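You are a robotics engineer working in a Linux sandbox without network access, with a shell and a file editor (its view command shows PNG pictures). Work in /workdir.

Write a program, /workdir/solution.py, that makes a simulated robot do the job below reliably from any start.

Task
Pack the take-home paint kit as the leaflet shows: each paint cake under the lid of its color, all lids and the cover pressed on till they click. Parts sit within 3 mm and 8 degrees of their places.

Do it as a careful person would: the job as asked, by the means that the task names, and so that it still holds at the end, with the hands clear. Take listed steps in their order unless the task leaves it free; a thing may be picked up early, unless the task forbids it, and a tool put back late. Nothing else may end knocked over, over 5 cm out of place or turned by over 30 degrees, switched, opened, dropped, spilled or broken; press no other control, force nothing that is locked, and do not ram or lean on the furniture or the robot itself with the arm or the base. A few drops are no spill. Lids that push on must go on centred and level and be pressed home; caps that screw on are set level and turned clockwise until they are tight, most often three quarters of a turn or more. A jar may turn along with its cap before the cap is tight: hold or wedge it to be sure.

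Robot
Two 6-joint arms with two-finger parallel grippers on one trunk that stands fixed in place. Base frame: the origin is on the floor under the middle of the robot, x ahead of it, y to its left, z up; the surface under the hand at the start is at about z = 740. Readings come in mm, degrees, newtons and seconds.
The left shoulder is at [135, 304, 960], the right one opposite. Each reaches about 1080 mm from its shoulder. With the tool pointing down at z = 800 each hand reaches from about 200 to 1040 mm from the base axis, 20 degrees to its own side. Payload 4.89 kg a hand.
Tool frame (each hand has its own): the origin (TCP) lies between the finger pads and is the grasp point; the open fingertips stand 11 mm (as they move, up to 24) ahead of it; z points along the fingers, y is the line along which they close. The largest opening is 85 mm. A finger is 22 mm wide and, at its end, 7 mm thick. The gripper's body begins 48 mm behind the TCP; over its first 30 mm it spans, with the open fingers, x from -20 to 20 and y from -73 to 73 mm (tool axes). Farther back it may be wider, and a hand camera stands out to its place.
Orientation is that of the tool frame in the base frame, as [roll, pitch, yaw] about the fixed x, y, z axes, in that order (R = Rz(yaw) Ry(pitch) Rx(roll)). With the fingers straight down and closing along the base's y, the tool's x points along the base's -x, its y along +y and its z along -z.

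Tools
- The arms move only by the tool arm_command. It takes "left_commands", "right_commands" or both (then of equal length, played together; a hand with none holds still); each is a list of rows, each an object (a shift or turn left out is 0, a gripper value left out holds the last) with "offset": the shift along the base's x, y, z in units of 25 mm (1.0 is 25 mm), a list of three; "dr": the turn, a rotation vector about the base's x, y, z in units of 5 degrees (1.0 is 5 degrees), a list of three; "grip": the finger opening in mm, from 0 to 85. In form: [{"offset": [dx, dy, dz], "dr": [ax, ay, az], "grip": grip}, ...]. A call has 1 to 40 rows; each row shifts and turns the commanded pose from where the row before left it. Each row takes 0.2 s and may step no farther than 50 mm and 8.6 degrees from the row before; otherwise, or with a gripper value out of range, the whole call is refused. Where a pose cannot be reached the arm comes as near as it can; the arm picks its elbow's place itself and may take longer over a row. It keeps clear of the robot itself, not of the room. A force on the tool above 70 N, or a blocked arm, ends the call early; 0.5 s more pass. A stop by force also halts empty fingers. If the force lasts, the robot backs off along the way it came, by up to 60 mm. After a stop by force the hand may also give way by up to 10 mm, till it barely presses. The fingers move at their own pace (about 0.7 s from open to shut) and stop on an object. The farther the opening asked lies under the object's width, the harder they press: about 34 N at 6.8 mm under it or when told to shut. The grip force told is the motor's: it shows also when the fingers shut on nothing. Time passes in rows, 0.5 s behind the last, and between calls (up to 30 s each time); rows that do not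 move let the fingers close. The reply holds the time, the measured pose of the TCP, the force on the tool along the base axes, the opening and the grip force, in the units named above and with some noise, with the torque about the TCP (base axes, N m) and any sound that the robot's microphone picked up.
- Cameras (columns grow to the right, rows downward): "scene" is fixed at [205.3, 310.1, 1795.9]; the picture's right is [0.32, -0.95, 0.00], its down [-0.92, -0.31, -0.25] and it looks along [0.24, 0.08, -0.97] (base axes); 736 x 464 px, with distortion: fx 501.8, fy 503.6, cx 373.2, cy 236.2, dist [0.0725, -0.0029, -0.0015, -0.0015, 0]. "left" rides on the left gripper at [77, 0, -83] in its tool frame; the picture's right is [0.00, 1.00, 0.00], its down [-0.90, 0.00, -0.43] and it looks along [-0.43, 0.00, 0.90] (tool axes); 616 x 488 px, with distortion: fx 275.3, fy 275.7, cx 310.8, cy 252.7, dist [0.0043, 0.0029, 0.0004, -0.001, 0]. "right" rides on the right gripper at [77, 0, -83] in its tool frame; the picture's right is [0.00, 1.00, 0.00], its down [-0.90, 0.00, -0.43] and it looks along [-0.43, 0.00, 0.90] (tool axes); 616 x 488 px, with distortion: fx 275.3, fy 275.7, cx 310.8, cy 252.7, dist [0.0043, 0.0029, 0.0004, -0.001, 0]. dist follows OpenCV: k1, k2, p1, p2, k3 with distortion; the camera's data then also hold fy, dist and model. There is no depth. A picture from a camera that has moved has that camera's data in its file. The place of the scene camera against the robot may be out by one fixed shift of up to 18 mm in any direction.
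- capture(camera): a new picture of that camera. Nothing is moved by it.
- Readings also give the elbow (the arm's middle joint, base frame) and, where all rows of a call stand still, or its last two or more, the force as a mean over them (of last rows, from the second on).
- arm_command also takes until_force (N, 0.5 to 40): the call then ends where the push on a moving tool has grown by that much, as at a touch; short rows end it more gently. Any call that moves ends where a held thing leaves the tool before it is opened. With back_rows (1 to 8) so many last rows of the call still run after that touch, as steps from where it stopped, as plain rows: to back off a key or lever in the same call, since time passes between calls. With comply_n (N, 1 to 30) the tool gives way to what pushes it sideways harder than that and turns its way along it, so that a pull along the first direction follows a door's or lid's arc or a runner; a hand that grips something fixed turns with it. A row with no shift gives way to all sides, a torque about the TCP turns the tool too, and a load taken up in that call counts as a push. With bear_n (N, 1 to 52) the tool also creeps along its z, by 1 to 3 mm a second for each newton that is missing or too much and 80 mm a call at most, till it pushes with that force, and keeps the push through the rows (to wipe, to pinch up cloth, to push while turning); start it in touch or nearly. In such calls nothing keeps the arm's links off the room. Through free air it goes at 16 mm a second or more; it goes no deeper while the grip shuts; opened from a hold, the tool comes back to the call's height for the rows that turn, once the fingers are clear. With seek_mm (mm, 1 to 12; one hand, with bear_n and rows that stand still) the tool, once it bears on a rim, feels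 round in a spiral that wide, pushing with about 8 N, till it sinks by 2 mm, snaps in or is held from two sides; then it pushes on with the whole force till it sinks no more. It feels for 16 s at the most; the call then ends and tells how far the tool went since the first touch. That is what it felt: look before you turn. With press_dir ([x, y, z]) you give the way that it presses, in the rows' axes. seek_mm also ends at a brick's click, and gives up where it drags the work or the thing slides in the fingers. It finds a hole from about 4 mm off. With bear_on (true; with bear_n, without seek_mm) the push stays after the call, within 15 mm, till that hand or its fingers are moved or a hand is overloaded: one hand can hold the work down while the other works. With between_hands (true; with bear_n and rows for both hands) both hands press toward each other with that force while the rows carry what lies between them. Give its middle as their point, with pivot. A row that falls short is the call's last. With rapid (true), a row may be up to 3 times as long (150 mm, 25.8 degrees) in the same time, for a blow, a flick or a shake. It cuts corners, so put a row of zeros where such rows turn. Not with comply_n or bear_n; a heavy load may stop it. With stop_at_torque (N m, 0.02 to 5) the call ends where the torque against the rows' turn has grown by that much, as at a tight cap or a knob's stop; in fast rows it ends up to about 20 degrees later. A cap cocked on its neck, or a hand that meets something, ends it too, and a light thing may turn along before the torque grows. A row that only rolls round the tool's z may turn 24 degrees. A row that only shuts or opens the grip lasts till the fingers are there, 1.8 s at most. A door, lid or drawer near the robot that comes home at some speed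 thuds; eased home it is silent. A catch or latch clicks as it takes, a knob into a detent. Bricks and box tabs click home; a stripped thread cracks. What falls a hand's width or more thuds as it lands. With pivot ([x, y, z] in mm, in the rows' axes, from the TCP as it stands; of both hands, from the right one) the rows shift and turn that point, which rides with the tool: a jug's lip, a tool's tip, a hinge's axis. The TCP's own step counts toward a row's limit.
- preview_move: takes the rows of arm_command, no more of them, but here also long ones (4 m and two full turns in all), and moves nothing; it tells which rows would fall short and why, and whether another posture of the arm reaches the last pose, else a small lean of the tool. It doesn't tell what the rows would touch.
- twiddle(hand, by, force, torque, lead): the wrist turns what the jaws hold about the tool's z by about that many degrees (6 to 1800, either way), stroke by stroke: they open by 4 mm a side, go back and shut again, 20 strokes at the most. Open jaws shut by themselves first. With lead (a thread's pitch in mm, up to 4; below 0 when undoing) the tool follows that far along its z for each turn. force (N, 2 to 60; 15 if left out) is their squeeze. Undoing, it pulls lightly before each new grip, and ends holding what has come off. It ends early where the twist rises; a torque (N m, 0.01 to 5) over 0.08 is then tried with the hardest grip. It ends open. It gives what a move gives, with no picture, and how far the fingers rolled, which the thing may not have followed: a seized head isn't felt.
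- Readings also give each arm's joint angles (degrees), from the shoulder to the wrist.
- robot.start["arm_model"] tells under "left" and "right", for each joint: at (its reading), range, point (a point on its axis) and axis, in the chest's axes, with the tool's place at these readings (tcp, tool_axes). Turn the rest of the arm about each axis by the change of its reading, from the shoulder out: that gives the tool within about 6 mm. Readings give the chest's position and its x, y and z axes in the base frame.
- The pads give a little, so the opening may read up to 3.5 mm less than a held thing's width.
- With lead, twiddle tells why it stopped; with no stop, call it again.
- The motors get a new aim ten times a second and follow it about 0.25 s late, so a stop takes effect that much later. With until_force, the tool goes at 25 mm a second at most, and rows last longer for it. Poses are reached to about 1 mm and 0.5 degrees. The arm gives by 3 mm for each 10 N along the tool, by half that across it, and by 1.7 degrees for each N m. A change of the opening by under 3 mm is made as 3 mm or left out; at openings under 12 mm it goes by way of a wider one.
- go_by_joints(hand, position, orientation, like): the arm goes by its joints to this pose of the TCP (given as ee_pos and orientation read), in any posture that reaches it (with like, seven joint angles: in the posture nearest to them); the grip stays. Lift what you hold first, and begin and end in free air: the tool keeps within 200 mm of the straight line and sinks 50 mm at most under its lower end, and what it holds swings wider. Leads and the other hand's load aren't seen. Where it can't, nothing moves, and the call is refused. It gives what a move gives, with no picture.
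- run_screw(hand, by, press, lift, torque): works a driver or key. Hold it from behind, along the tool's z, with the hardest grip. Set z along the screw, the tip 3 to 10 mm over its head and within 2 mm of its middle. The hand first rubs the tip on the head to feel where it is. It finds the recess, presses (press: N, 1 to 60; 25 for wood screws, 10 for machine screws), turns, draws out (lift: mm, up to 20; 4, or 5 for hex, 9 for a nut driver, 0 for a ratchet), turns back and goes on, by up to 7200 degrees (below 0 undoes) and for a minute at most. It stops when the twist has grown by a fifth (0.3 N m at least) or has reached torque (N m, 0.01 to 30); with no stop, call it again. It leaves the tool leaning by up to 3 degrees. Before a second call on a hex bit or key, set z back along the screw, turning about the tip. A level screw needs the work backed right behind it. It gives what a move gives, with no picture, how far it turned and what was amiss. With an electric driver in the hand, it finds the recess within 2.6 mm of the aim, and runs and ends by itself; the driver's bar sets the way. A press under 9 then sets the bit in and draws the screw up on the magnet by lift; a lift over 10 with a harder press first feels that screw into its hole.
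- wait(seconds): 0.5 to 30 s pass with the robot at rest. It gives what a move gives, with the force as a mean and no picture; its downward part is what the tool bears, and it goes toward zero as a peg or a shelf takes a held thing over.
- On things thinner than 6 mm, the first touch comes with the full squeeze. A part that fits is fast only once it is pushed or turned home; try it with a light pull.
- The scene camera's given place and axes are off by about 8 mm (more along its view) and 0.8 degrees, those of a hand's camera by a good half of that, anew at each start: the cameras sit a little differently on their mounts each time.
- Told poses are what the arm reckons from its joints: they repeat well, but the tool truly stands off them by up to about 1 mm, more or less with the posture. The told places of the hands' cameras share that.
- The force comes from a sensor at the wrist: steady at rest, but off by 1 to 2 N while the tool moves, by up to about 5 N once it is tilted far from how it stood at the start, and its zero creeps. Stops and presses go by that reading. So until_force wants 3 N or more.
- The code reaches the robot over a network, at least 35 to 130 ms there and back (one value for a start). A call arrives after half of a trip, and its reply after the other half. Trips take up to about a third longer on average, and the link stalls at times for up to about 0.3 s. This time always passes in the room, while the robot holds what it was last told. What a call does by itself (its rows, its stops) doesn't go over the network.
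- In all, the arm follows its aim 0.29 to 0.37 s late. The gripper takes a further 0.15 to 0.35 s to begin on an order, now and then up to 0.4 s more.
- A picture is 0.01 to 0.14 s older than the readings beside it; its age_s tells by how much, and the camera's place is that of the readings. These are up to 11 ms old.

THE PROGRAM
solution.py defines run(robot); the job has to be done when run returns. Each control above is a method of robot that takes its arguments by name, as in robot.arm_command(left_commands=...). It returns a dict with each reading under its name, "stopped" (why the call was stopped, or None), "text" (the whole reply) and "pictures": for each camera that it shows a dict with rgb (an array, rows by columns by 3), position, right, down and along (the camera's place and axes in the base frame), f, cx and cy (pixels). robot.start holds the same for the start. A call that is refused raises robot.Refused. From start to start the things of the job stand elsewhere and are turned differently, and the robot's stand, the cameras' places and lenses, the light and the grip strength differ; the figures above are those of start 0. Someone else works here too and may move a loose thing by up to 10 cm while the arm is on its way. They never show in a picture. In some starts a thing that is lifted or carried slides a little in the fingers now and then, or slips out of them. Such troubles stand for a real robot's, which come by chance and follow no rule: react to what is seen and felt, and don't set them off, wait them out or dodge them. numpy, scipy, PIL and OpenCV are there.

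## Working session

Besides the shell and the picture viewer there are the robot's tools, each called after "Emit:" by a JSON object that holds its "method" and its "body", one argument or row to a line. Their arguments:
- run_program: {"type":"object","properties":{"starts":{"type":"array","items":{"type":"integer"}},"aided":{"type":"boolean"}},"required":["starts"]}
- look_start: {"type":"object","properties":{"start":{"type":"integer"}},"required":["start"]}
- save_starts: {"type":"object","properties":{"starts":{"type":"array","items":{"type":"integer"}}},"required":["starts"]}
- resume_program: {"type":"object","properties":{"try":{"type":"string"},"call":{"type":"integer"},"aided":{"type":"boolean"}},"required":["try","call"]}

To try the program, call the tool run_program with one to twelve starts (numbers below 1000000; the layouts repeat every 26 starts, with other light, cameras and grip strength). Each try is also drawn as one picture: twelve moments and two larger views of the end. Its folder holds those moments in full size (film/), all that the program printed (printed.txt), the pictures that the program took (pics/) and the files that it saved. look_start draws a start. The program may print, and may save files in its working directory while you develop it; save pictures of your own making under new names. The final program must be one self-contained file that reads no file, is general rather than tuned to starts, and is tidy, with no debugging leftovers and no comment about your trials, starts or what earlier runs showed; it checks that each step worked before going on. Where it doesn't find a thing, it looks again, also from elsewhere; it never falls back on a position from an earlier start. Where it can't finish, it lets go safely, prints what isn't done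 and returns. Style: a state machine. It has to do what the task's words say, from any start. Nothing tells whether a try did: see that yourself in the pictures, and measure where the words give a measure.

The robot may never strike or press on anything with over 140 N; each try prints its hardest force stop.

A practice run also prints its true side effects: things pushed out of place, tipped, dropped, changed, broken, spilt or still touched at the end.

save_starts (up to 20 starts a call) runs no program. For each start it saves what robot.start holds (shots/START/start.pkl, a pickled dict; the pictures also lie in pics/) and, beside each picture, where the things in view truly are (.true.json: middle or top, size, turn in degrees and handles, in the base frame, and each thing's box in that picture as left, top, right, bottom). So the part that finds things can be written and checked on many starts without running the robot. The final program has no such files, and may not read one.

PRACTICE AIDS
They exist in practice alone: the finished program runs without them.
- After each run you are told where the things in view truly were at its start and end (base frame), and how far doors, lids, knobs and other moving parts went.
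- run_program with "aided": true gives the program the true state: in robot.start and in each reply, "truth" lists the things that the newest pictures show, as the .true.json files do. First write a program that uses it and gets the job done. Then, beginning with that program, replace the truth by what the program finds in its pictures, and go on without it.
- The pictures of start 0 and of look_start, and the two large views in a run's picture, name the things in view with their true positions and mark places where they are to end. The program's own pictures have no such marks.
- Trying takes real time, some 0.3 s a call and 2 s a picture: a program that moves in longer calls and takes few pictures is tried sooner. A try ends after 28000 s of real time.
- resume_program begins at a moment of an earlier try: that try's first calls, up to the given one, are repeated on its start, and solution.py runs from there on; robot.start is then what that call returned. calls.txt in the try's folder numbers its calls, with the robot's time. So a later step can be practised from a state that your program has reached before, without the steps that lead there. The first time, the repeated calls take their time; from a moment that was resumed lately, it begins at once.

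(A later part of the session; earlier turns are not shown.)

```bash
cd /workdir && ls && wc -l src/*.py && md5sum solution.py solution_plain_031.py && cat dry.py
```

```text
__pycache__
b1.py
build.py
cal0.npy
cv1.py
cv2_.py
cv3.py
d1.py
d2.py
d3.py
d4.py
d5.py
dev.py
dry.py
e1.py
found.pkl
h1.py
h2.py
kin_t.py
kit.py
lg.sh
mkres.py
mont.py
nf.py
o1.py
o2.py
o3.py
o4.py
o5.py
o6.py
o7.py
p1.py
p2.py
pics
raw.py
rec.py
rt.py
rt2.py
runs
rv.py
s1.py
s1.txt
s2.py
sheet.py
shots
shp.py
solution.py
solution_plain_031.py
src
src_bak1
src_bak2
src_bak3
start0
sub.py
t1.py
t10.py
t11.py
t12.py
t13.py
t14.py
t15.py
t16.py
t17.py
t18.py
t2.py
t3.py
t4.py
t5.py
t6.py
t7.py
t8.py
t9.py
tails
v
vf.pkl
vf.py
vf2.py
vf3.py
vf4.py
vf5.py
xlib.py
  134 src/a_base.py
  229 src/b_kit.py
  275 src/c_arm.py
  188 src/d_view.py
  248 src/e_fit.py
  197 src/f_plan.py
  193 src/g_job.py
  431 src/h_states.py
 1895 total
e3c57accb7c3c5012c1e1af1c4368887  solution.py
e3c57accb7c3c5012c1e1af1c4368887  solution_plain_031.py
# kinematic dry run: exact robot, perfect perception; looks for dead ends in planning
import sys,time,pickle,glob,collections
import kit as M
from rv import *
from multiprocessing import Pool
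W={}
class Bot:
    Refused=KeyError
    def __init__(s,tools):
        s.tools=dict(tools); s.open={k:85. for k in tools}; s.t=0; s.start=s.read()
    def read(s,**k):
        r=dict(stopped=None,t=s.t,pictures={})
        for side,T in s.tools.items():
            r[side+'_ee_pos']=origin(T).copy(); r[side+'_orientation']=Rotation.from_matrix(T[:3,:3]).as_euler('xyz',degrees=True); r[side+'_opening']=s.open[side]
        return dict(r,**k)
    def arm_command(s,**k):
        side='left' if 'left_commands' in k else 'right'; j=W['job']; p=j.part; st=W['state']; stopped=None; heard=None
        for row in k[side+'_commands']:
            new=nudged(s.tools[side],np.r_[np.array(row['offset'])*25,np.array(row['dr'])*5]); s.t+=.2
            assert length(np.array(row['offset']))<=2 and length(np.array(row['dr']))<=1.72,'step'
            if 'until_force' in k:
                if st in('press','nudge') and origin(new@pose(tip_depth(0)*Z))[2]<p.at[2,3]+p.peak()[2]: stopped='touch'; break
                if st=='insert' and (new@j.held)[2,3]<j.move.target[2,3]-.01: s.tools[side]=shifted(new,(j.move.target[2,3]-(new@j.held)[2,3])*Z); stopped='touch'; break
            s.tools[side]=new
        g=row['grip']; w=j.move.width if st!='drag' and j.move else p.holds[0].width
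        s.open[side]=max(g,w) if (st in('grasp','drag') or j.held is not None) and s.open[side]>=w-.1 else g
        if st=='press' and 'bear_n' in k: heard='snap'
        return s.read(stopped=stopped,heard=heard)
class V:
    def __init__(s,arm): s.tool=arm.tool; s.camera=arm.tool@pose(CAMERA)
    def project(s,p): return np.zeros((len(p),2))+5
class S:
    sights=[]
    def refine(s,part,at): return at,.9
    def locate(s,parts,others): return [(p.at,.9) for p in parts]
Arm.look=lambda arm:V(arm)
def search(j,views):
    if not views: raise Setback('the camera cannot get near it')
    W['few']=min(W.get('few',9),len(views)); return S()
Workplace.search=search
Workplace.sight=lambda j,v,p,at:(v,np.zeros((9,9),np.float32))
Workplace.retrack=lambda *a,**k:None
M.fit_part=lambda part,s,start,*a:(start,.9); M.fit_expected=lambda part,s,start,*a:(start,.9)
M.fit_tray=lambda v,t,*a:(t,None); M.spot_tray=lambda *a:(0,None); M.right_way_round=lambda p,s,at:at
def layouts():
    L={}
    for f in sorted(glob.glob('runs/*/views.pkl'),reverse=True):
        run=f.split('/')[1]; k=int(run.split('start')[1])%26
        if k in L or run<'019': continue
        R=pickle.load(open(f,'rb')); r=next((r for r in R if r['state'] in('aim','find') and not r['done'] and all(a is not None for a in r['at'].values())),None)
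        if r is None: continue
        if run<'025': r['leaflet']=place(r['tray'],r['leaflet'])
        L[k]=dict(at=r['at'],tray=r['tray'],foot=foot(r))
    return L
def trial(args):
    k,name,seed=args; l=LAY[k]; rng=np.random.default_rng([k,seed,list(K).index(name)])
    bot=Bot({'left':PARK.copy(),'right':MIRROR@PARK@MIRROR}); j=W['job']=Job(bot); W['few']=9
    j.tray=l['tray']; j.leaflet=leaflet_stand(l['foot'],LEAFLET_HALF)
    j.parts=list(K.values()); j.cover=j.parts[-1]
    for a in j.arms:
        if length((origin(j.tray)-a.base)[:2])<1000: a.lens=Lens(calibrated=True); a.tray=j.tray
    j.arm=j.home=min(j.arms,key=lambda a:length(origin(j.tray)-a.base)); j.home.lens=Lens(calibrated=True)
    done=True
    for p in j.parts:
        done&=p.name!=name; p.done=done; p.at=j.goal(p) if done else l['at'][p.name]; p.sure=not done; p.setbacks=p.nudges=0; p.snapped=False; p.stand=None
    p=j.part=K[name]; j.inspected=True; g=j.ground(j.home,p); fix=Terrain([place(j.tray,q) for q in FIXTURES],origin(j.tray)[2]+TABLE)
    old=p.at; base=levelled(p,old,45); base=old if base is None else base
    if 'house' in name and seed%2: base=base@turned(X,90)
    for _ in range(200):
        at=nudged(base,np.r_[100*np.sqrt(rng.uniform(.2,1))*compass(rng.uniform(0,360)),0,0,rng.uniform(-180,180) if name!='cover' else rng.uniform(-30,30)])
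        P=place(at,p.shell); h=fix.height(P); loc=place(np.linalg.inv(j.tray),P if name!='cover' else origin(at)[None])
        if name!='cover' and np.ptp(h)>1: continue
        if loc[:,0].min()<-250 or abs(loc[:,1]).max()>550 or loc[:,0].max()>200: continue
        at[2,3]=h.max()+p.depth(at)
        if g.height(P,3).max()<h.max()+1 and h.max()<origin(j.tray)[2]-15: break
    else: return args,'skip',None,[]
    p.at,p.sure=at,False; W['state']='x'; notes=[]
    if seed%3:
        try: j.views([(origin(j.tray),250,j.outward(origin(j.tray)),0)])
        except Setback: pass
    state=State.FIND
    for step in range(300):
        W['state']=state.name.lower()
        if state is State.CALIBRATE: j.arm.lens=Lens(calibrated=True); state=State.FIND; notes.append('cal'); continue
        if state is State.SURVEY: return args,'lost',origin(at),notes
        try:
            new=getattr(j,W['state'])()
            if state in(State.NUDGE,State.DRAG): notes.append(W['state'])
            if state is State.RELEASE and not j.move.final: notes.append('side')
            state=new
        except Setback as e:
            notes.append('%s %s: %s'%(W['state'],j.arm.side[0],e)); j.part.setbacks+=1
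            if j.part.setbacks>MOST_SETBACKS: return args,'FAIL',origin(at),notes
            state=State.RECOVER
        if p.done:
            try: j.park(j.arm)
            except Setback as e: notes.append('park: %s'%e)
            return args,'ok',origin(at),notes+['few%d'%W['few']]*(W['few']<2)
    return args,'LOOP',origin(at),notes
LAY=layouts()
def show(o):
    C=collections.Counter(o[3]); print(*o[0],o[1],o[2].round(),'; '.join('%s x%d'%c for c in C.items())[:150])
if __name__=='__main__':
    s0,s1=int(sys.argv[1]),int(sys.argv[2]); print(len(LAY),'layouts')
    jobs=[(k,n,s) for s in range(s0,s1) for k in LAY for n in K]
    with Pool(2) as P: out=P.map(trial,jobs,4)
    pickle.dump(out,open('dry_%d.pkl'%s0,'wb')); print(collections.Counter(o[1] for o in out))
    print(collections.Counter(n for o in out for n in set(o[3])))
    for o in [o for o in out if o[1] not in('ok','skip')][:30]: show(o)
```

```bash
cd /workdir && cat src/a_base.py src/b_kit.py src/c_arm.py
```

```text
"""Pack the take-home paint kit as its leaflet shows.

The program finds the tray, calibrates the hand cameras on it and surveys the
loose parts.  A state machine then takes the parts in the leaflet's order
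through FIND, PLAN, AIM, GRASP, CARRY, ALIGN, INSERT, RELEASE and VERIFY, and
lids and the cover on through PRESS.  A part that lies awkwardly is first stood
on a free spot of the board.  A step that fails leads to RECOVER, from where
the part is looked for and taken afresh.

Lengths are in mm, angles in degrees, forces in N; poses are 4 x 4 matrices.
"""
from contextlib import suppress
from dataclasses import dataclass, field, replace
from enum import Enum
from functools import cached_property, lru_cache
from itertools import combinations, product

import cv2
import numpy as np
from scipy.optimize import least_squares
from scipy.spatial import ConvexHull
from scipy.spatial.transform import Rotation


class Setback(Exception):
    """A step did not work out; the state machine decides how to go on."""


# ---------------------------------------------------------------- geometry

X, Y, Z = np.eye(3)


def pose(at=(0, 0, 0), turn=(0, 0, 0)):
    """Poses from positions and rotation vectors; both may be stacked."""
    at, turn = np.broadcast_arrays(np.asarray(at, float), np.asarray(turn, float))
    out = np.tile(np.eye(4), at.shape[:-1] + (1, 1))
    rotation = Rotation.from_rotvec(np.radians(turn).reshape(-1, 3))
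    out[..., :3, :3] = rotation.as_matrix().reshape(at.shape + (3,))
    out[..., :3, 3] = at
    return out


def frame(x, y, z, at):
    """Poses from their axes and origins."""
    top = np.stack(np.broadcast_arrays(x, y, z, at), -1)
    return np.concatenate([top, np.broadcast_to([0, 0, 0, 1.0], top.shape[:-2] + (1, 4))], -2)


def turned(axis, angles):
    return pose(turn=np.multiply.outer(angles, axis))


def swung(start, end):
    """The shortest turn that takes one direction to another."""
    return turned(unit(np.cross(start, end) + 1e-7 * Y), angle(start, end))


def origin(poses):
    return poses[..., :3, 3]


def place(poses, points):
    """Points (n, 3) as seen from outside each of the poses."""
    return points @ np.swapaxes(poses[..., :3, :3], -1, -2) + poses[..., None, :3, 3]


def shifted(poses, by):
    return pose(by) @ poses


def nudged(poses, by):
    """Shift (by[:3]) and turn (by[3:]) poses about their own origins, in base axes."""
    by = np.asarray(by, float)
    return pose(origin(poses) + by[..., :3], by[..., 3:]) @ shifted(poses, -origin(poses))


def gap(start, end):
    """The nudge that takes start to end."""
    turn = end[..., :3, :3] @ np.swapaxes(start[..., :3, :3], -1, -2)
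    vector = Rotation.from_matrix(turn.reshape(-1, 3, 3)).as_rotvec().reshape(turn.shape[:-1])
    return np.concatenate([origin(end) - origin(start), np.degrees(vector)], -1)


def length(vectors):
    return np.linalg.norm(vectors, axis=-1)


def unit(vectors):
    return vectors / np.maximum(length(vectors), 1e-9)[..., None]


def angle(a, b):
    return np.degrees(np.arccos(np.clip(np.sum(unit(a) * unit(b), -1), -1, 1)))


def compass(degrees):
    """Level unit vectors with these headings."""
    a = np.radians(degrees)
    return np.stack([np.cos(a), np.sin(a), np.zeros_like(a)], -1)


def heading(vectors):
    return np.degrees(np.arctan2(vectors[..., 1], vectors[..., 0]))


def rings(*profile, sides=24):
    """Points of a turned shape from its (radius, z) profile."""
    circle = compass(np.arange(sides) * 360 / sides)
    return np.concatenate([r * circle + z * Z for r, z in profile])


def box(xs, ys, zs, spacing=np.inf):
    """Corners of a box, or points on its faces at most spacing apart."""
    axes = [np.linspace(a, b, max(2, 1 + int(np.ceil(abs(b - a) / spacing)))) for a, b in (xs, ys, zs)]
    points = np.array(list(product(*axes)))
    return points[((points == points.min(0)) | (points == points.max(0))).any(1)]


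def rounded(xs, ys, zs, radius):
    """Points of a box with rounded edges."""
    ball = unit(box((-1, 1), (-1, 1), (-1, 1), 1))
    core = box(*[(a + radius, b - radius) for a, b in (xs, ys, zs)])
    points = (core[:, None] + radius * ball).reshape(-1, 3)
    return points[ConvexHull(points).vertices]


def fill(image, points, value, margin=0):
    """Paint the convex hull of 2-D points, grown by margin pixels."""
    hull = cv2.convexHull(np.round(np.clip(points, -9000, 9000) * 8).astype(np.int32))
    cv2.fillConvexPoly(image, hull, value, shift=3)
    if margin:
        cv2.polylines(image, [hull], True, value, int(2 * margin), shift=3)


# ------------------------------------------------------- the kit's fixed parts
# The tray frame has its origin in the middle of the tray's top face, x toward
# the leaflet and y to the left.

TABLE_Z = 740.0
TABLE, BOARD, FLOOR = -30.0, -18.0, -13.0
TRAY_HALF = (73.9, 111.7)
BOARD_X, BOARD_Y = (-173, 132), (-418, 418)
WELL_RADIUS = 16.4
WELLS = {"red": (46.8, 85.6), "orange": (46.8, 36.8), "yellow": (46.8, -12.0),
         "dauber": (46.8, -60.8), "green": (-3.0, 85.6), "blue": (-3.0, 36.8),
         "purple": (-3.0, -12.0)}
SLOTS = {"stamp": (-3.0, -60.8, 14.4, 14.4), "house": (21.9, -97.6, 19.4, 3.4),
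         "brush": (-49.8, 42.8, 8.0, 60.4), "stick": (-49.8, -67.8, 10.95, 35.5)}
RECESSES = [SLOTS[name][:2] + (20.35, 13.85) for name in ("stick", "brush")]
HOLDER = pose((-135, 180, BOARD), 90 * Z)  # in which the house stands at first
LEAFLET_LEAN, LEAFLET_HALF = 30.0, 213.0
STANDS = [place(HOLDER, box((-29.5, 29.5), (-13.5, 13.5), (0, 10)))] + [
    box((x - 15, x + 15), (y - 4, y + 4), (BOARD, -5)) for x, y in [(-123, -28), (-123, 42), (-135, 255), (-135, 300)]]


def in_cut_out(points):
    """Which points of the tray's top face lie in one of its openings."""
    flat = points[..., None, :2]
    oblongs = np.array(list(SLOTS.values()) + RECESSES)
    return ((length(flat - np.array(list(WELLS.values()))) < WELL_RADIUS).any(-1)
            | (abs(flat - oblongs[:, :2]) < oblongs[:, 2:]).all(-1).any(-1))


def tray_edges():
    """Points on the edges of the tray's top face, with normals that point off the white."""
    points, normals = [], []
    for x, y in WELLS.values():
        ring = compass(np.arange(0, 360, 15.0))
        points += list(WELL_RADIUS * ring + (x, y, 0))
        normals += list(-ring)
    oblongs = [((0, 0) + TRAY_HALF, 1)] + [(o, -1) for o in list(SLOTS.values()) + RECESSES]
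    for ((x, y, a, b), outward), side in product(oblongs, (-1, 1)):
        for out, reach, along, half in ((X, a, Y, b), (Y, b, X, a)):
            for t in np.linspace(2.5 - half, half - 2.5, max(2, int(half / 3))):
                points.append(side * reach * out + t * along + (x, y, 0))
                normals.append(side * outward * out)
    points, normals = np.array(points), np.array(normals)
    tangents = np.cross(Z, normals)
    clear = ~(in_cut_out(points - normals + 2 * tangents) | in_cut_out(points - normals - 2 * tangents))
    return points[clear], normals[clear]


EDGE_POINTS, EDGE_NORMALS = tray_edges()


def fixtures():
    """Convex pieces, in the tray frame, of the board and the tray."""
    a, b = TRAY_HALF
    pieces = [box(BOARD_X, BOARD_Y, (TABLE, BOARD)), box((-a - 9, a + 9), (-b - 9, b + 9), (BOARD, -11))]
    x, half = RECESSES[0][0], RECESSES[0][2] - 1
    pieces += [box((-a, x - half), (-b, b), (BOARD, 0)), box((x + half, a), (-b, b), (BOARD, 0))]
    ends = [-b] + [y + s * h for _, y, _, h in RECESSES for s in (-1, 1)] + [b]
    pieces += [box((-a, a), ends[i:i + 2], (BOARD, 0)) for i in (0, 2, 4)]
    return pieces


def leaflet_stand(foot, half_width):
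    """Steps that enclose the leaning leaflet, given the pose of the middle of its foot."""
    slope = np.tan(np.radians(LEAFLET_LEAN))
    return [place(foot, box((h * slope - 2, 320), (-half_width, half_width), (0, h + 10))) for h in range(0, 280, 10)]


FIXTURES = fixtures()


# ------------------------------------------------------------------- the parts

# Hue, its tolerance, and the least and most saturation after white balance.
COLOURS = {"red": (1, 8, 0.42, 2), "orange": (22, 6, 0.5, 2), "yellow": (48, 7, 0.48, 2),
           "green": (132, 20, 0.28, 2), "teal": (186, 10, 0.42, 2), "blue": (220, 9, 0.44, 2),
           "purple": (264, 14, 0.32, 2), "pink": (330, 13, 0.3, 2), "wood": (35, 5, 0.24, 0.62),
           "brown": (24, 8, 0.25, 0.62), "white": (0, 180, -1, 0.09)}


class Piece:
    """A convex piece of a part; one without a colour is not looked for."""

    def __init__(self, colour, points, clear=False):
        self.colour, self.points = colour, points
        self.planes = np.unique(ConvexHull(self.points).equations.round(4), axis=0)
        self.opaque = not clear

    def outside(self, points):
        """How far points lie outside each of the piece's faces."""
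        return points @ self.planes[:, :3].T + self.planes[:, 3]

    def hides(self, points, eye):
        """Which points lie behind this piece as seen from the eye."""
        rate = (eye - points) @ self.planes[:, :3].T + 1e-9
        crossing = -(self.outside(points) + 0.15) / rate
        return np.where(rate < 0, crossing, 0).max(1).clip(0) < np.where(rate > 0, crossing, 1).min(1)


@dataclass(eq=False)
class Hold:
    """Two opposite sides of a part's first piece that the pads can take."""
    width: float
    xs: tuple  # the sides' extent across the part's axis
    zs: tuple  # and along it
    spin: float = 0  # about the part's z; at 0 the fingers close along its y
    firm: bool = True  # whether it will do for putting the part in its place


@dataclass(eq=False)
class Part:
    """A part of the kit.  Its frame's z is its axis of symmetry."""
    name: str
    pieces: list
    holds: list
    goal: np.ndarray  # its place, in the tray frame
    entry: float  # how far above its place it first meets the rim
    stances: list  # the directions of its frame that can point up when it rests, handiest first
    fold: int = 0  # how many turns about z look alike; 0 if it is round
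    hollow: tuple = None  # (radius, z) of the recess that tells its two ends apart
    click: float = 0  # the usual force for pressing it on, if it clicks
    drop: float = 0  # how far above its place it is let go
    stand: np.ndarray = None  # where to look for it first, in the tray frame
    at: np.ndarray = None  # where it was last seen, in the base frame
    sure: bool = False  # whether that is good enough to plan on
    snapped: bool = False  # whether its click has been heard
    done: bool = False
    setbacks: int = 0
    nudges: int = 0

    @property
    def colour(self):
        return self.pieces[0].colour

    @cached_property
    def points(self):
        return np.concatenate([piece.points for piece in self.pieces])

    @cached_property
    def shell(self):
        return box(*zip(self.points.min(0), self.points.max(0)), 16)

    @cached_property
    def skin(self):
        """Points about a millimetre apart all over the part."""
        grid = np.mgrid[[slice(a, b + 0.5) for a, b in zip(self.points.min(0), self.points.max(0))]].reshape(3, -1).T
        return grid[np.any([abs(piece.outside(grid).max(1) + 0.5) < 0.6 for piece in self.pieces], 0)]

    @cached_property
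    def long(self):
        return np.ptp(self.points, axis=0).max() > 60

    def hulls(self, at):
        return [place(at, piece.points) for piece in self.pieces]

    def depth(self, at):
        """How far the part reaches below its origin."""
        return -(self.points @ at[2, :3]).min()

    def peak(self):
        """The way from the part's origin to the middle of its highest points."""
        points = self.points @ self.at[:3, :3].T
        return points[points[:, 2] > points[:, 2].max() - 1].mean(0)

    def reversed(self, at):
        """The pose with the ends of the first piece swapped."""
        zs = self.pieces[0].points[:, 2]
        return at @ pose((zs.min() + zs.max()) * Z, 180 * X)

    def lookalikes(self, at):
        """Other poses in which the outline is much the same."""
        if self.name == "house":  # a nearly regular pentagon
            return list(at @ pose(-2 * Z) @ turned(Y, [72, 144, 216, 288]) @ pose(2 * Z))
        return [self.reversed(at)] if abs(at[2, 2]) < 0.7 else []

    def spins(self):
        return turned(Z, np.arange(0, 360, 360 / (self.fold or 24)))

    def error(self, at, goal):
        """How far a pose is from a goal, as (shift, turn) and up to the part's symmetry."""
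        turn = length(gap(at, goal @ self.spins())[:, 3:]).min() if self.fold else angle(at[:3, 2], goal[:3, 2])
        return length(origin(at) - origin(goal)), turn


def kit():
    """The parts in the order of the leaflet."""
    def home(xy, z, turn=(0, 0, 0)):
        return pose((xy[0], xy[1], FLOOR + z), turn)

    def cake(paint):
        shape = rings((14.5, -14.2), (16, -12.7), (16, 12.1), (14.5, 13.6))
        return Part(f"{paint} cake", [Piece(paint, shape)], [Hold(32, (0, 0), (-12.5, 12.5))],
                    home(WELLS[paint], 14), 13, [Z, X], hollow=(14.0, 13.8))

    def lid(paint):
        shape = rings((18.5, -4.8), (18.5, 3.9), (17.4, 5))
        toppling = unit(2 * X + Z)  # let go like this, it falls the right way up
        return Part(f"{paint} lid", [Piece(paint, shape)], [Hold(37, (0, 0), (-5, 4))],
                    home(WELLS[paint], 26.5), 6.5, [Z, toppling, X], hollow=(16.3, -5), click=22)

    gable = [(x, y, z) for x, z in [(-19, -20), (19, -20), (-19, 6), (19, 6), (0, 20)] for y in (-3, 3)]
    house = Part("house", [Piece("wood", np.array(gable))],
                 [Hold(6, (-19, 19), (-20, 10)), Hold(38, (-2.6, 2.6), (-20, 6), 90, firm=False)],
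                 home(SLOTS["house"], 20), 13, [Z, X, Y, unit(np.array([14, 0, -19]))], fold=2,
                 stand=HOLDER @ pose(20 * Z))
    petals = [Piece("pink", rings((3.8, 15.9), (3.8, 16), sides=16) + 5.75 * way, clear=True) for way in (X, Y, -X, -Y)]
    stamp = Part("stamp", [Piece("wood", rounded((-13.9, 13.9), (-13.9, 13.9), (-12.2, 15.8), 0.8)),
                           Piece("red", box((-13.4, 13.4), (-13.4, 13.4), (-16, -12.2)))] + petals,
                 [Hold(28, (-13, 13), (-13, 15))], home(SLOTS["stamp"], 16), 13, [Z, X, -Z], fold=4)
    dauber = Part("dauber", [Piece("wood", rings((6.9, -1.5), (6.9, 17.5), (4.9, 19.5))),
                             Piece("wood", rings((16.2, -3.7), (16.2, -1.5))),
                             Piece("yellow", rings((14.5, -19.5), (16, -18), (16, -3.7)))],
                  [Hold(14.3, (0, 0), (-1, 17))], home(WELLS["dauber"], 19.5), 13, [Z, X, -Z])
    stick = Part("stick", [Piece("pink", rings((9.1, -34.6), (10.5, -33.2), (10.5, 13))),
                           Piece("white", rings((10.6, 13), (10.6, 34), (10.1, 34.6)), clear=True)],
                 [Hold(21, (0, 0), (-33, 33))], home(SLOTS["stick"], 10.5, 90 * X), 13, [X, Z, -Z], drop=7.5)
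    brush = Part("brush", [Piece("teal", rings((4.5, -59.5), (7.4, -55.5), (7.4, 19.5))),
                           Piece(None, rings((7.4, 19.5), (7.4, 40.3))),
                           Piece("brown", rings((6.7, 40.3), (6.5, 51.5), (3.7, 59.4)))],
                 [Hold(15, (0, 0), (-30, 30))], home(SLOTS["brush"], 7.5, 90 * X), 10, [X], drop=4.5)
    handle = Piece("teal", rounded((-34, 34), (-6.6, 6.6), (-9.8, 8.5), 2.5))
    cover = Part("cover", [handle, Piece(None, box((-115.5, 115.5), (-77.5, 77.5), (-57, -9)), clear=True)],
                 [Hold(14, (-30, 30), (-9, 6)), Hold(70, (-5, 5), (-9, 6.5), 90)],
                 home((0, 0), 58, 90 * Z), 12, [Z], fold=2, click=35)
    paints = ["yellow", "orange", "red", "purple", "blue", "green"]
    return ([cake(paint) for paint in paints] + [lid(paint) for paint in paints[3:] + paints[:3]]
            + [house, stamp, dauber, stick, brush, cover])


# ------------------------------------------------------------ arms and hands

PAN_AXIS = np.array([60.0, 420.0, 960.0])  # of the left arm; the right one mirrors it
UPPER_ARM, FOREARM, WRIST_SIDE, WRIST_OUT, HAND = 425.0, 392.0, 134.0, 100.0, 242.0
JOINT_LOW = np.array([-160, -85, 8, -55, 20, -168])
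JOINT_HIGH = np.array([160, 105, 156, 262, 160, 168])
MIRROR = np.diag([1.0, -1, 1, 1])
DOWN = np.diag([-1.0, 1, -1, 1])
CAMERA = np.array([77.0, 0, -83])  # in the tool frame
PARK = shifted(DOWN, (370, 560, 1100))
TRUNK = box((-200, 170), (-560, 560), (0, 810))
WIDE = 85.0
SQUEEZE = 10.0  # this far under a thing's width the fingers press with their whole force


def slanted(out, tilt):
    return out * np.sin(tilt)[..., None] + Z * np.cos(tilt)[..., None]


def forward(joints):
    """Tool poses of the left arm."""
    pan, shoulder, elbow, pitch, side, roll = np.radians(np.moveaxis(joints, -1, 0))
    out = compass(-np.degrees(pan))
    across = np.cross(Z, out)
    wrist = slanted(out, shoulder + elbow - pitch + np.pi / 2)
    z = np.cross(across, wrist) * np.sin(side)[..., None] - across * np.cos(side)[..., None]
    x = np.cross(z, wrist) * np.sin(roll)[..., None] - wrist * np.cos(roll)[..., None]
    at = (PAN_AXIS + UPPER_ARM * slanted(out, shoulder) + FOREARM * slanted(out, shoulder + elbow)
          - WRIST_SIDE * across + WRIST_OUT * wrist + HAND * z)
    return frame(x, np.cross(z, x), z, at)


def inverse(tools):
    """Joint angles of the left arm (NaN out of reach) and the axis of its first wrist joint."""
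    x, z = tools[..., :3, 0], tools[..., :3, 2]
    hub = origin(tools) - HAND * z - PAN_AXIS
    with np.errstate(invalid="ignore"):
        pan = heading(hub) + np.degrees(np.arcsin(WRIST_SIDE / length(hub[..., :2])))
        out = compass(pan)
        across = np.cross(Z, out)
        lean = np.arctan2(-z[..., 2], np.sum(z * out, -1))
        wrist = slanted(out, lean)
        knuckle = hub - WRIST_OUT * wrist
        far, high = np.sum(knuckle * out, -1), knuckle[..., 2]
        elbow = np.arccos((far**2 + high**2 - UPPER_ARM**2 - FOREARM**2) / (2 * UPPER_ARM * FOREARM))
        side = np.arccos(-np.sum(z * across, -1))
    shoulder = np.arctan2(far, high) - np.arctan2(FOREARM * np.sin(elbow), UPPER_ARM + FOREARM * np.cos(elbow))
    roll = np.arctan2(np.sum(x * np.cross(z, wrist), -1), -np.sum(x * wrist, -1))
    joints = np.stack([-np.radians(pan), shoulder, elbow, shoulder + elbow + np.pi / 2 - lean, side, roll], -1)
    ends = [PAN_AXIS + knuckle + s * across for s in (0, 0.5 * WRIST_SIDE, 1.2 * WRIST_SIDE)]
    return np.degrees(joints), np.stack(ends, -2)


def tip_depth(opening):
    """How far the fingertips stand ahead of the TCP."""
    return np.sqrt(57.15**2 - (opening / 2 - 5.4) ** 2) - 32.85


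def finger_boxes(opening):
    """Extents of the pads and links in the tool frame, fingertips first."""
    tip, inner = tip_depth(opening), opening / 2
    finger = [((-11, 11), (inner, inner + 7), (tip - 7, tip)),
              ((-11, 11), (inner, inner + 12.5), (tip - 38, tip - 7)),
              ((-15, 15), (inner, inner + 22), (tip - 55, tip - 38)),
              ((-20, 20), (0, max(inner + 33, 62)), (-78, min(tip - 55, -48)))]
    return [(xs, (s * ys[0], s * ys[1]), zs) for xs, ys, zs in finger for s in (-1, 1)]


@lru_cache(None)
def pad_points(opening):
    boxes = finger_boxes(opening)
    return np.concatenate([box(*b, 7.5) for b in boxes[:2]] + [box(*b, 16) for b in boxes[2:4]])


@lru_cache(None)
def hand_points(opening):
    pieces = finger_boxes(opening)[4:] + [((30, 100), (-19, 19), (-118, -81)), ((-59, -30), (-19, 19), (-122, -81))]
    wrist = rings(*[(42, z) for z in (-80, -110, -140)], *[(52, z) for z in (-170, -210, -250, -300)], sides=12)
    return np.concatenate([box(*b, 22) for b in pieces] + [wrist])


class Terrain:
    """Height maps of convex obstacles, for testing whether the hand stays above them."""

    CORNER, SHAPE = np.array([-100, -1000]), (2300, 1500)

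    def __init__(self, pieces, level):
        self.pieces = sorted((p for p in pieces if p[:, 2].max() > level), key=lambda piece: piece[:, 2].max())
        self.level, self.maps = level, {}

    def height(self, points, margin=0):
        """The highest top within margin of each point."""
        if margin not in self.maps:
            self.maps[margin] = np.full(self.SHAPE, int(10 * self.level), np.int16)
            for piece in self.pieces:
                fill(self.maps[margin], piece[:, :2] - self.CORNER, int(10 * piece[:, 2].max()), margin)
        last = np.array(self.SHAPE[::-1]) - 1
        cell = np.clip(np.nan_to_num(points[..., :2]) - self.CORNER + 0.5, 0, last).astype(int)
        return self.maps[margin][cell[..., 1], cell[..., 0]] / 10

    def headroom(self, points, margin):
        """The least height above the terrain in each set of points."""
        return (points[..., 2] - self.height(points, margin)).min(-1)


def line(start, end, step=40.0):
    """Poses along the straight way from start (left out) to end."""
    way = gap(start, end)
    count = max(1, int(np.ceil(max(length(way[:3]) / step, length(way[3:]) / 8))))
    return nudged(start, np.multiply.outer(np.arange(1, count + 1) / count, way))


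class Arm:
    """One arm with its gripper and camera."""

    def __init__(self, robot, side, readings):
        self.robot, self.side, self.readings = robot, side, readings
        self.mirror = np.eye(4) if side == "left" else MIRROR
        self.base = place(self.mirror, PAN_AXIS[None])[0]
        self.park = self.mirrored(PARK)
        self.grip = WIDE
        self.lens = Lens()
        self.tray = None  # as this arm's camera sees it
        self.clicked = False
        self.aimed = self.park  # the tool pose at which it last meant to work
        self.failures = []  # such poses at which something went wrong

    def mirrored(self, tools):
        return self.mirror @ tools @ self.mirror

    def read(self, name):
        return np.asarray(self.readings[f"{self.side}_{name}"], float)

    @property
    def tool(self):
        turn = Rotation.from_euler("xyz", self.read("orientation"), degrees=True)
        return pose(self.read("ee_pos"), np.degrees(turn.as_rotvec()))

    @property
    def opening(self):
        return float(self.read("opening"))

    @property
    def squeezes(self):
        """Whether something between the fingers keeps them from closing as far as told."""
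        return self.opening > self.grip + 2.5

    def joints(self, tools):
        return inverse(self.mirrored(tools))[0]

    def reaches(self, tools, slack=0):
        joints = self.joints(tools)
        return ((joints > JOINT_LOW - slack) & (joints < JOINT_HIGH + slack)).all(-1)

    def clears(self, tools, terrain, opening):
        """Whether the hand behind the pads, the camera and the wrist keep off the terrain."""
        knuckle = place(self.mirror, inverse(self.mirrored(tools))[1])
        return ((terrain.headroom(place(tools, hand_points(opening)), 10) > 6)
                & (terrain.headroom(knuckle, 50) > 65))

    def mistrust(self, tools):
        """How much speaks against tool poses for being like those at which something went wrong."""
        unlike = (tools[:, None] - np.reshape(self.failures, (-1, 4, 4))) * (1.6, 1.6, 1.6, 0.12)
        return 3 * np.exp(-np.sum(unlike**2, (2, 3))).sum(1)

    def roams(self, tools, terrain, load=None):
        """Whether the whole hand and its load are in free air."""
        openings = (self.grip, round(self.opening))
        points = np.concatenate([pad_points(opening) for opening in openings] + [load] * (load is not None))
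        return self.clears(tools, terrain, max(openings)) & (terrain.headroom(place(tools, points), 10) > 5)

    def send(self, rows, **options):
        """Run one call of rows given as nudges."""
        commands = [{"offset": (row[:3] / 25).tolist(), "dr": (row[3:] / 5).tolist(), "grip": float(self.grip)}
                    for row in rows]
        reply = self.robot.arm_command(**{f"{self.side}_commands": commands}, **options)
        self.readings.update(reply)
        self.clicked |= "snap" in str(reply.get("heard"))
        return reply

    def follow(self, path, **options):
        """Follow poses from where the tool stands; returns the last reply."""
        path = np.concatenate([[self.tool], path])
        rows = gap(path[:-1], path[1:])
        for first in range(0, len(rows), 40):
            reply = self.send(rows[first:first + 40], **options)
            if reply["stopped"]:
                break
        return reply

    def go(self, target, step=40.0, **options):
        return self.follow(line(self.tool, target, step), **options)

        self.grip = float(np.clip(round(opening, 1), 0, WIDE))
        self.send(np.zeros((1, 6)))

    def routes(self, target):
        """Paths to the target, lowest and straightest first."""
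        start = self.tool
        for rise, straight in product((0, 30, 70, 130, 210), (True, False)):
            level = min(origin(start)[2], origin(target)[2]) + rise
            ends = []
            for end in (start, target):
                out = (origin(end) - self.base) * (1, 1, 0)
                up = max(0, level - origin(end)[2])
                ends.append(shifted(end, up * (Z - 0.5 * unit(out) * (length(out) > 700))))
            first, last = self.joints(np.array(ends))
            if np.isnan([first, last]).any():
                continue
            share = np.linspace(0, 1, 400)[:, None]
            across = self.mirrored(forward(first + share * (last - first)))
            if straight:
                across[:, :3, 3] = origin(ends[0]) + share * (origin(ends[1]) - origin(ends[0]))
            steps = gap(across[:-1], across[1:])
            effort = np.cumsum(np.maximum(length(steps[:, :3]) / 42, length(steps[:, 3:]) / 7.5))
            marks = np.linspace(0, effort[-1], 2 + int(effort[-1]))[1:-1]
            path = [across[1 + np.searchsorted(effort, marks)], [ends[1]]]
            if length(gap(start, ends[0])) > 1:
                path.insert(0, np.concatenate([line(start, ends[0]), [ends[0]]]))
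            if length(gap(ends[1], target)) > 1:
                path += [[ends[1]], line(ends[1], target)]
            yield np.concatenate(path)

    def free_route(self, target, terrain, load):
        """The first route, with its start, that keeps in free air once it has risen into it."""
        for path in self.routes(target):
            poses = np.concatenate([[self.tool], path])
            probes = nudged(poses[:-1, None], gap(poses[:-1], poses[1:])[:, None] * [[0.25], [0.5], [0.75], [1]])
            probes = probes.reshape(-1, 4, 4)
            free = self.roams(probes, terrain, load)
            way = origin(probes - poses[0])
            rising = (length(way[:, :2]) < 0.55 * way[:, 2] + 1) & (np.cumsum(free) == 0)
            smooth = (abs(np.diff(self.joints(poses), axis=0)) < 30).all()
            if smooth and self.reaches(probes, 4).all() and (free | rising).all():
                return poses
        raise Setback("there is no free way for the arm")

    def travel(self, target, terrain, load=None):
        """Go to the target through free air; if it cannot be reached, come back."""
        routes = []
        for _ in range(2):
            routes.append(self.free_route(target, terrain, load))
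            stopped = self.follow(routes[-1][1:])["stopped"]
            rest = gap(self.tool, target)
            if length(rest[:3]) < 4 and length(rest[3:]) < 2:
                return
            if stopped:
                raise Setback(f"the arm was stopped: {stopped}")
        back = routes[0][length(gap(routes[0], self.tool)).argmin()::-1]
        self.follow(np.concatenate([line(self.tool, back[0]), back[1:]]))
        raise Setback("the arm fell short")

    def look(self):
        """A picture, placed by the tool's pose so that eye and hand agree."""
        picture = self.robot.capture(camera=self.side)["pictures"][self.side]
        return View(dict(picture, position=place(self.tool, CAMERA[None])[0]), self.lens, self.tool, self.opening)

    def vantage(self, point, distance, facing, terrain, slant=0):
        """A free tool pose whose camera has the point in the clear part of its picture.

        The camera faces as nearly as it can along the heading `facing`, and
        looks at the point about `slant` degrees more from the side than usual.
        """
        out = unit((point - self.base) * (1, 1, 0))
        options = np.array(list(product((0, 12, 24, 36, 48), np.arange(-180, 180, 15), (1, 0.85, 1.2))))
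        tilt, swing, scale = options.T
        tools = turned(np.cross(out, Z), tilt) @ turned(Z, facing + swing) @ turned(Y, -slant) @ DOWN
        aim = CAMERA + np.outer(distance * scale, unit(Z - 0.25 * X))
        tools = shifted(tools, point) @ pose(-aim)
        free = self.reaches(tools, -6) & self.roams(shifted(tools, -15 * Z), terrain)
        cost = np.where(free, tilt + abs(swing) / 2 + 60 * abs(scale - 1), np.inf)
        return tools[cost.argmin()] if free.any() else None
```

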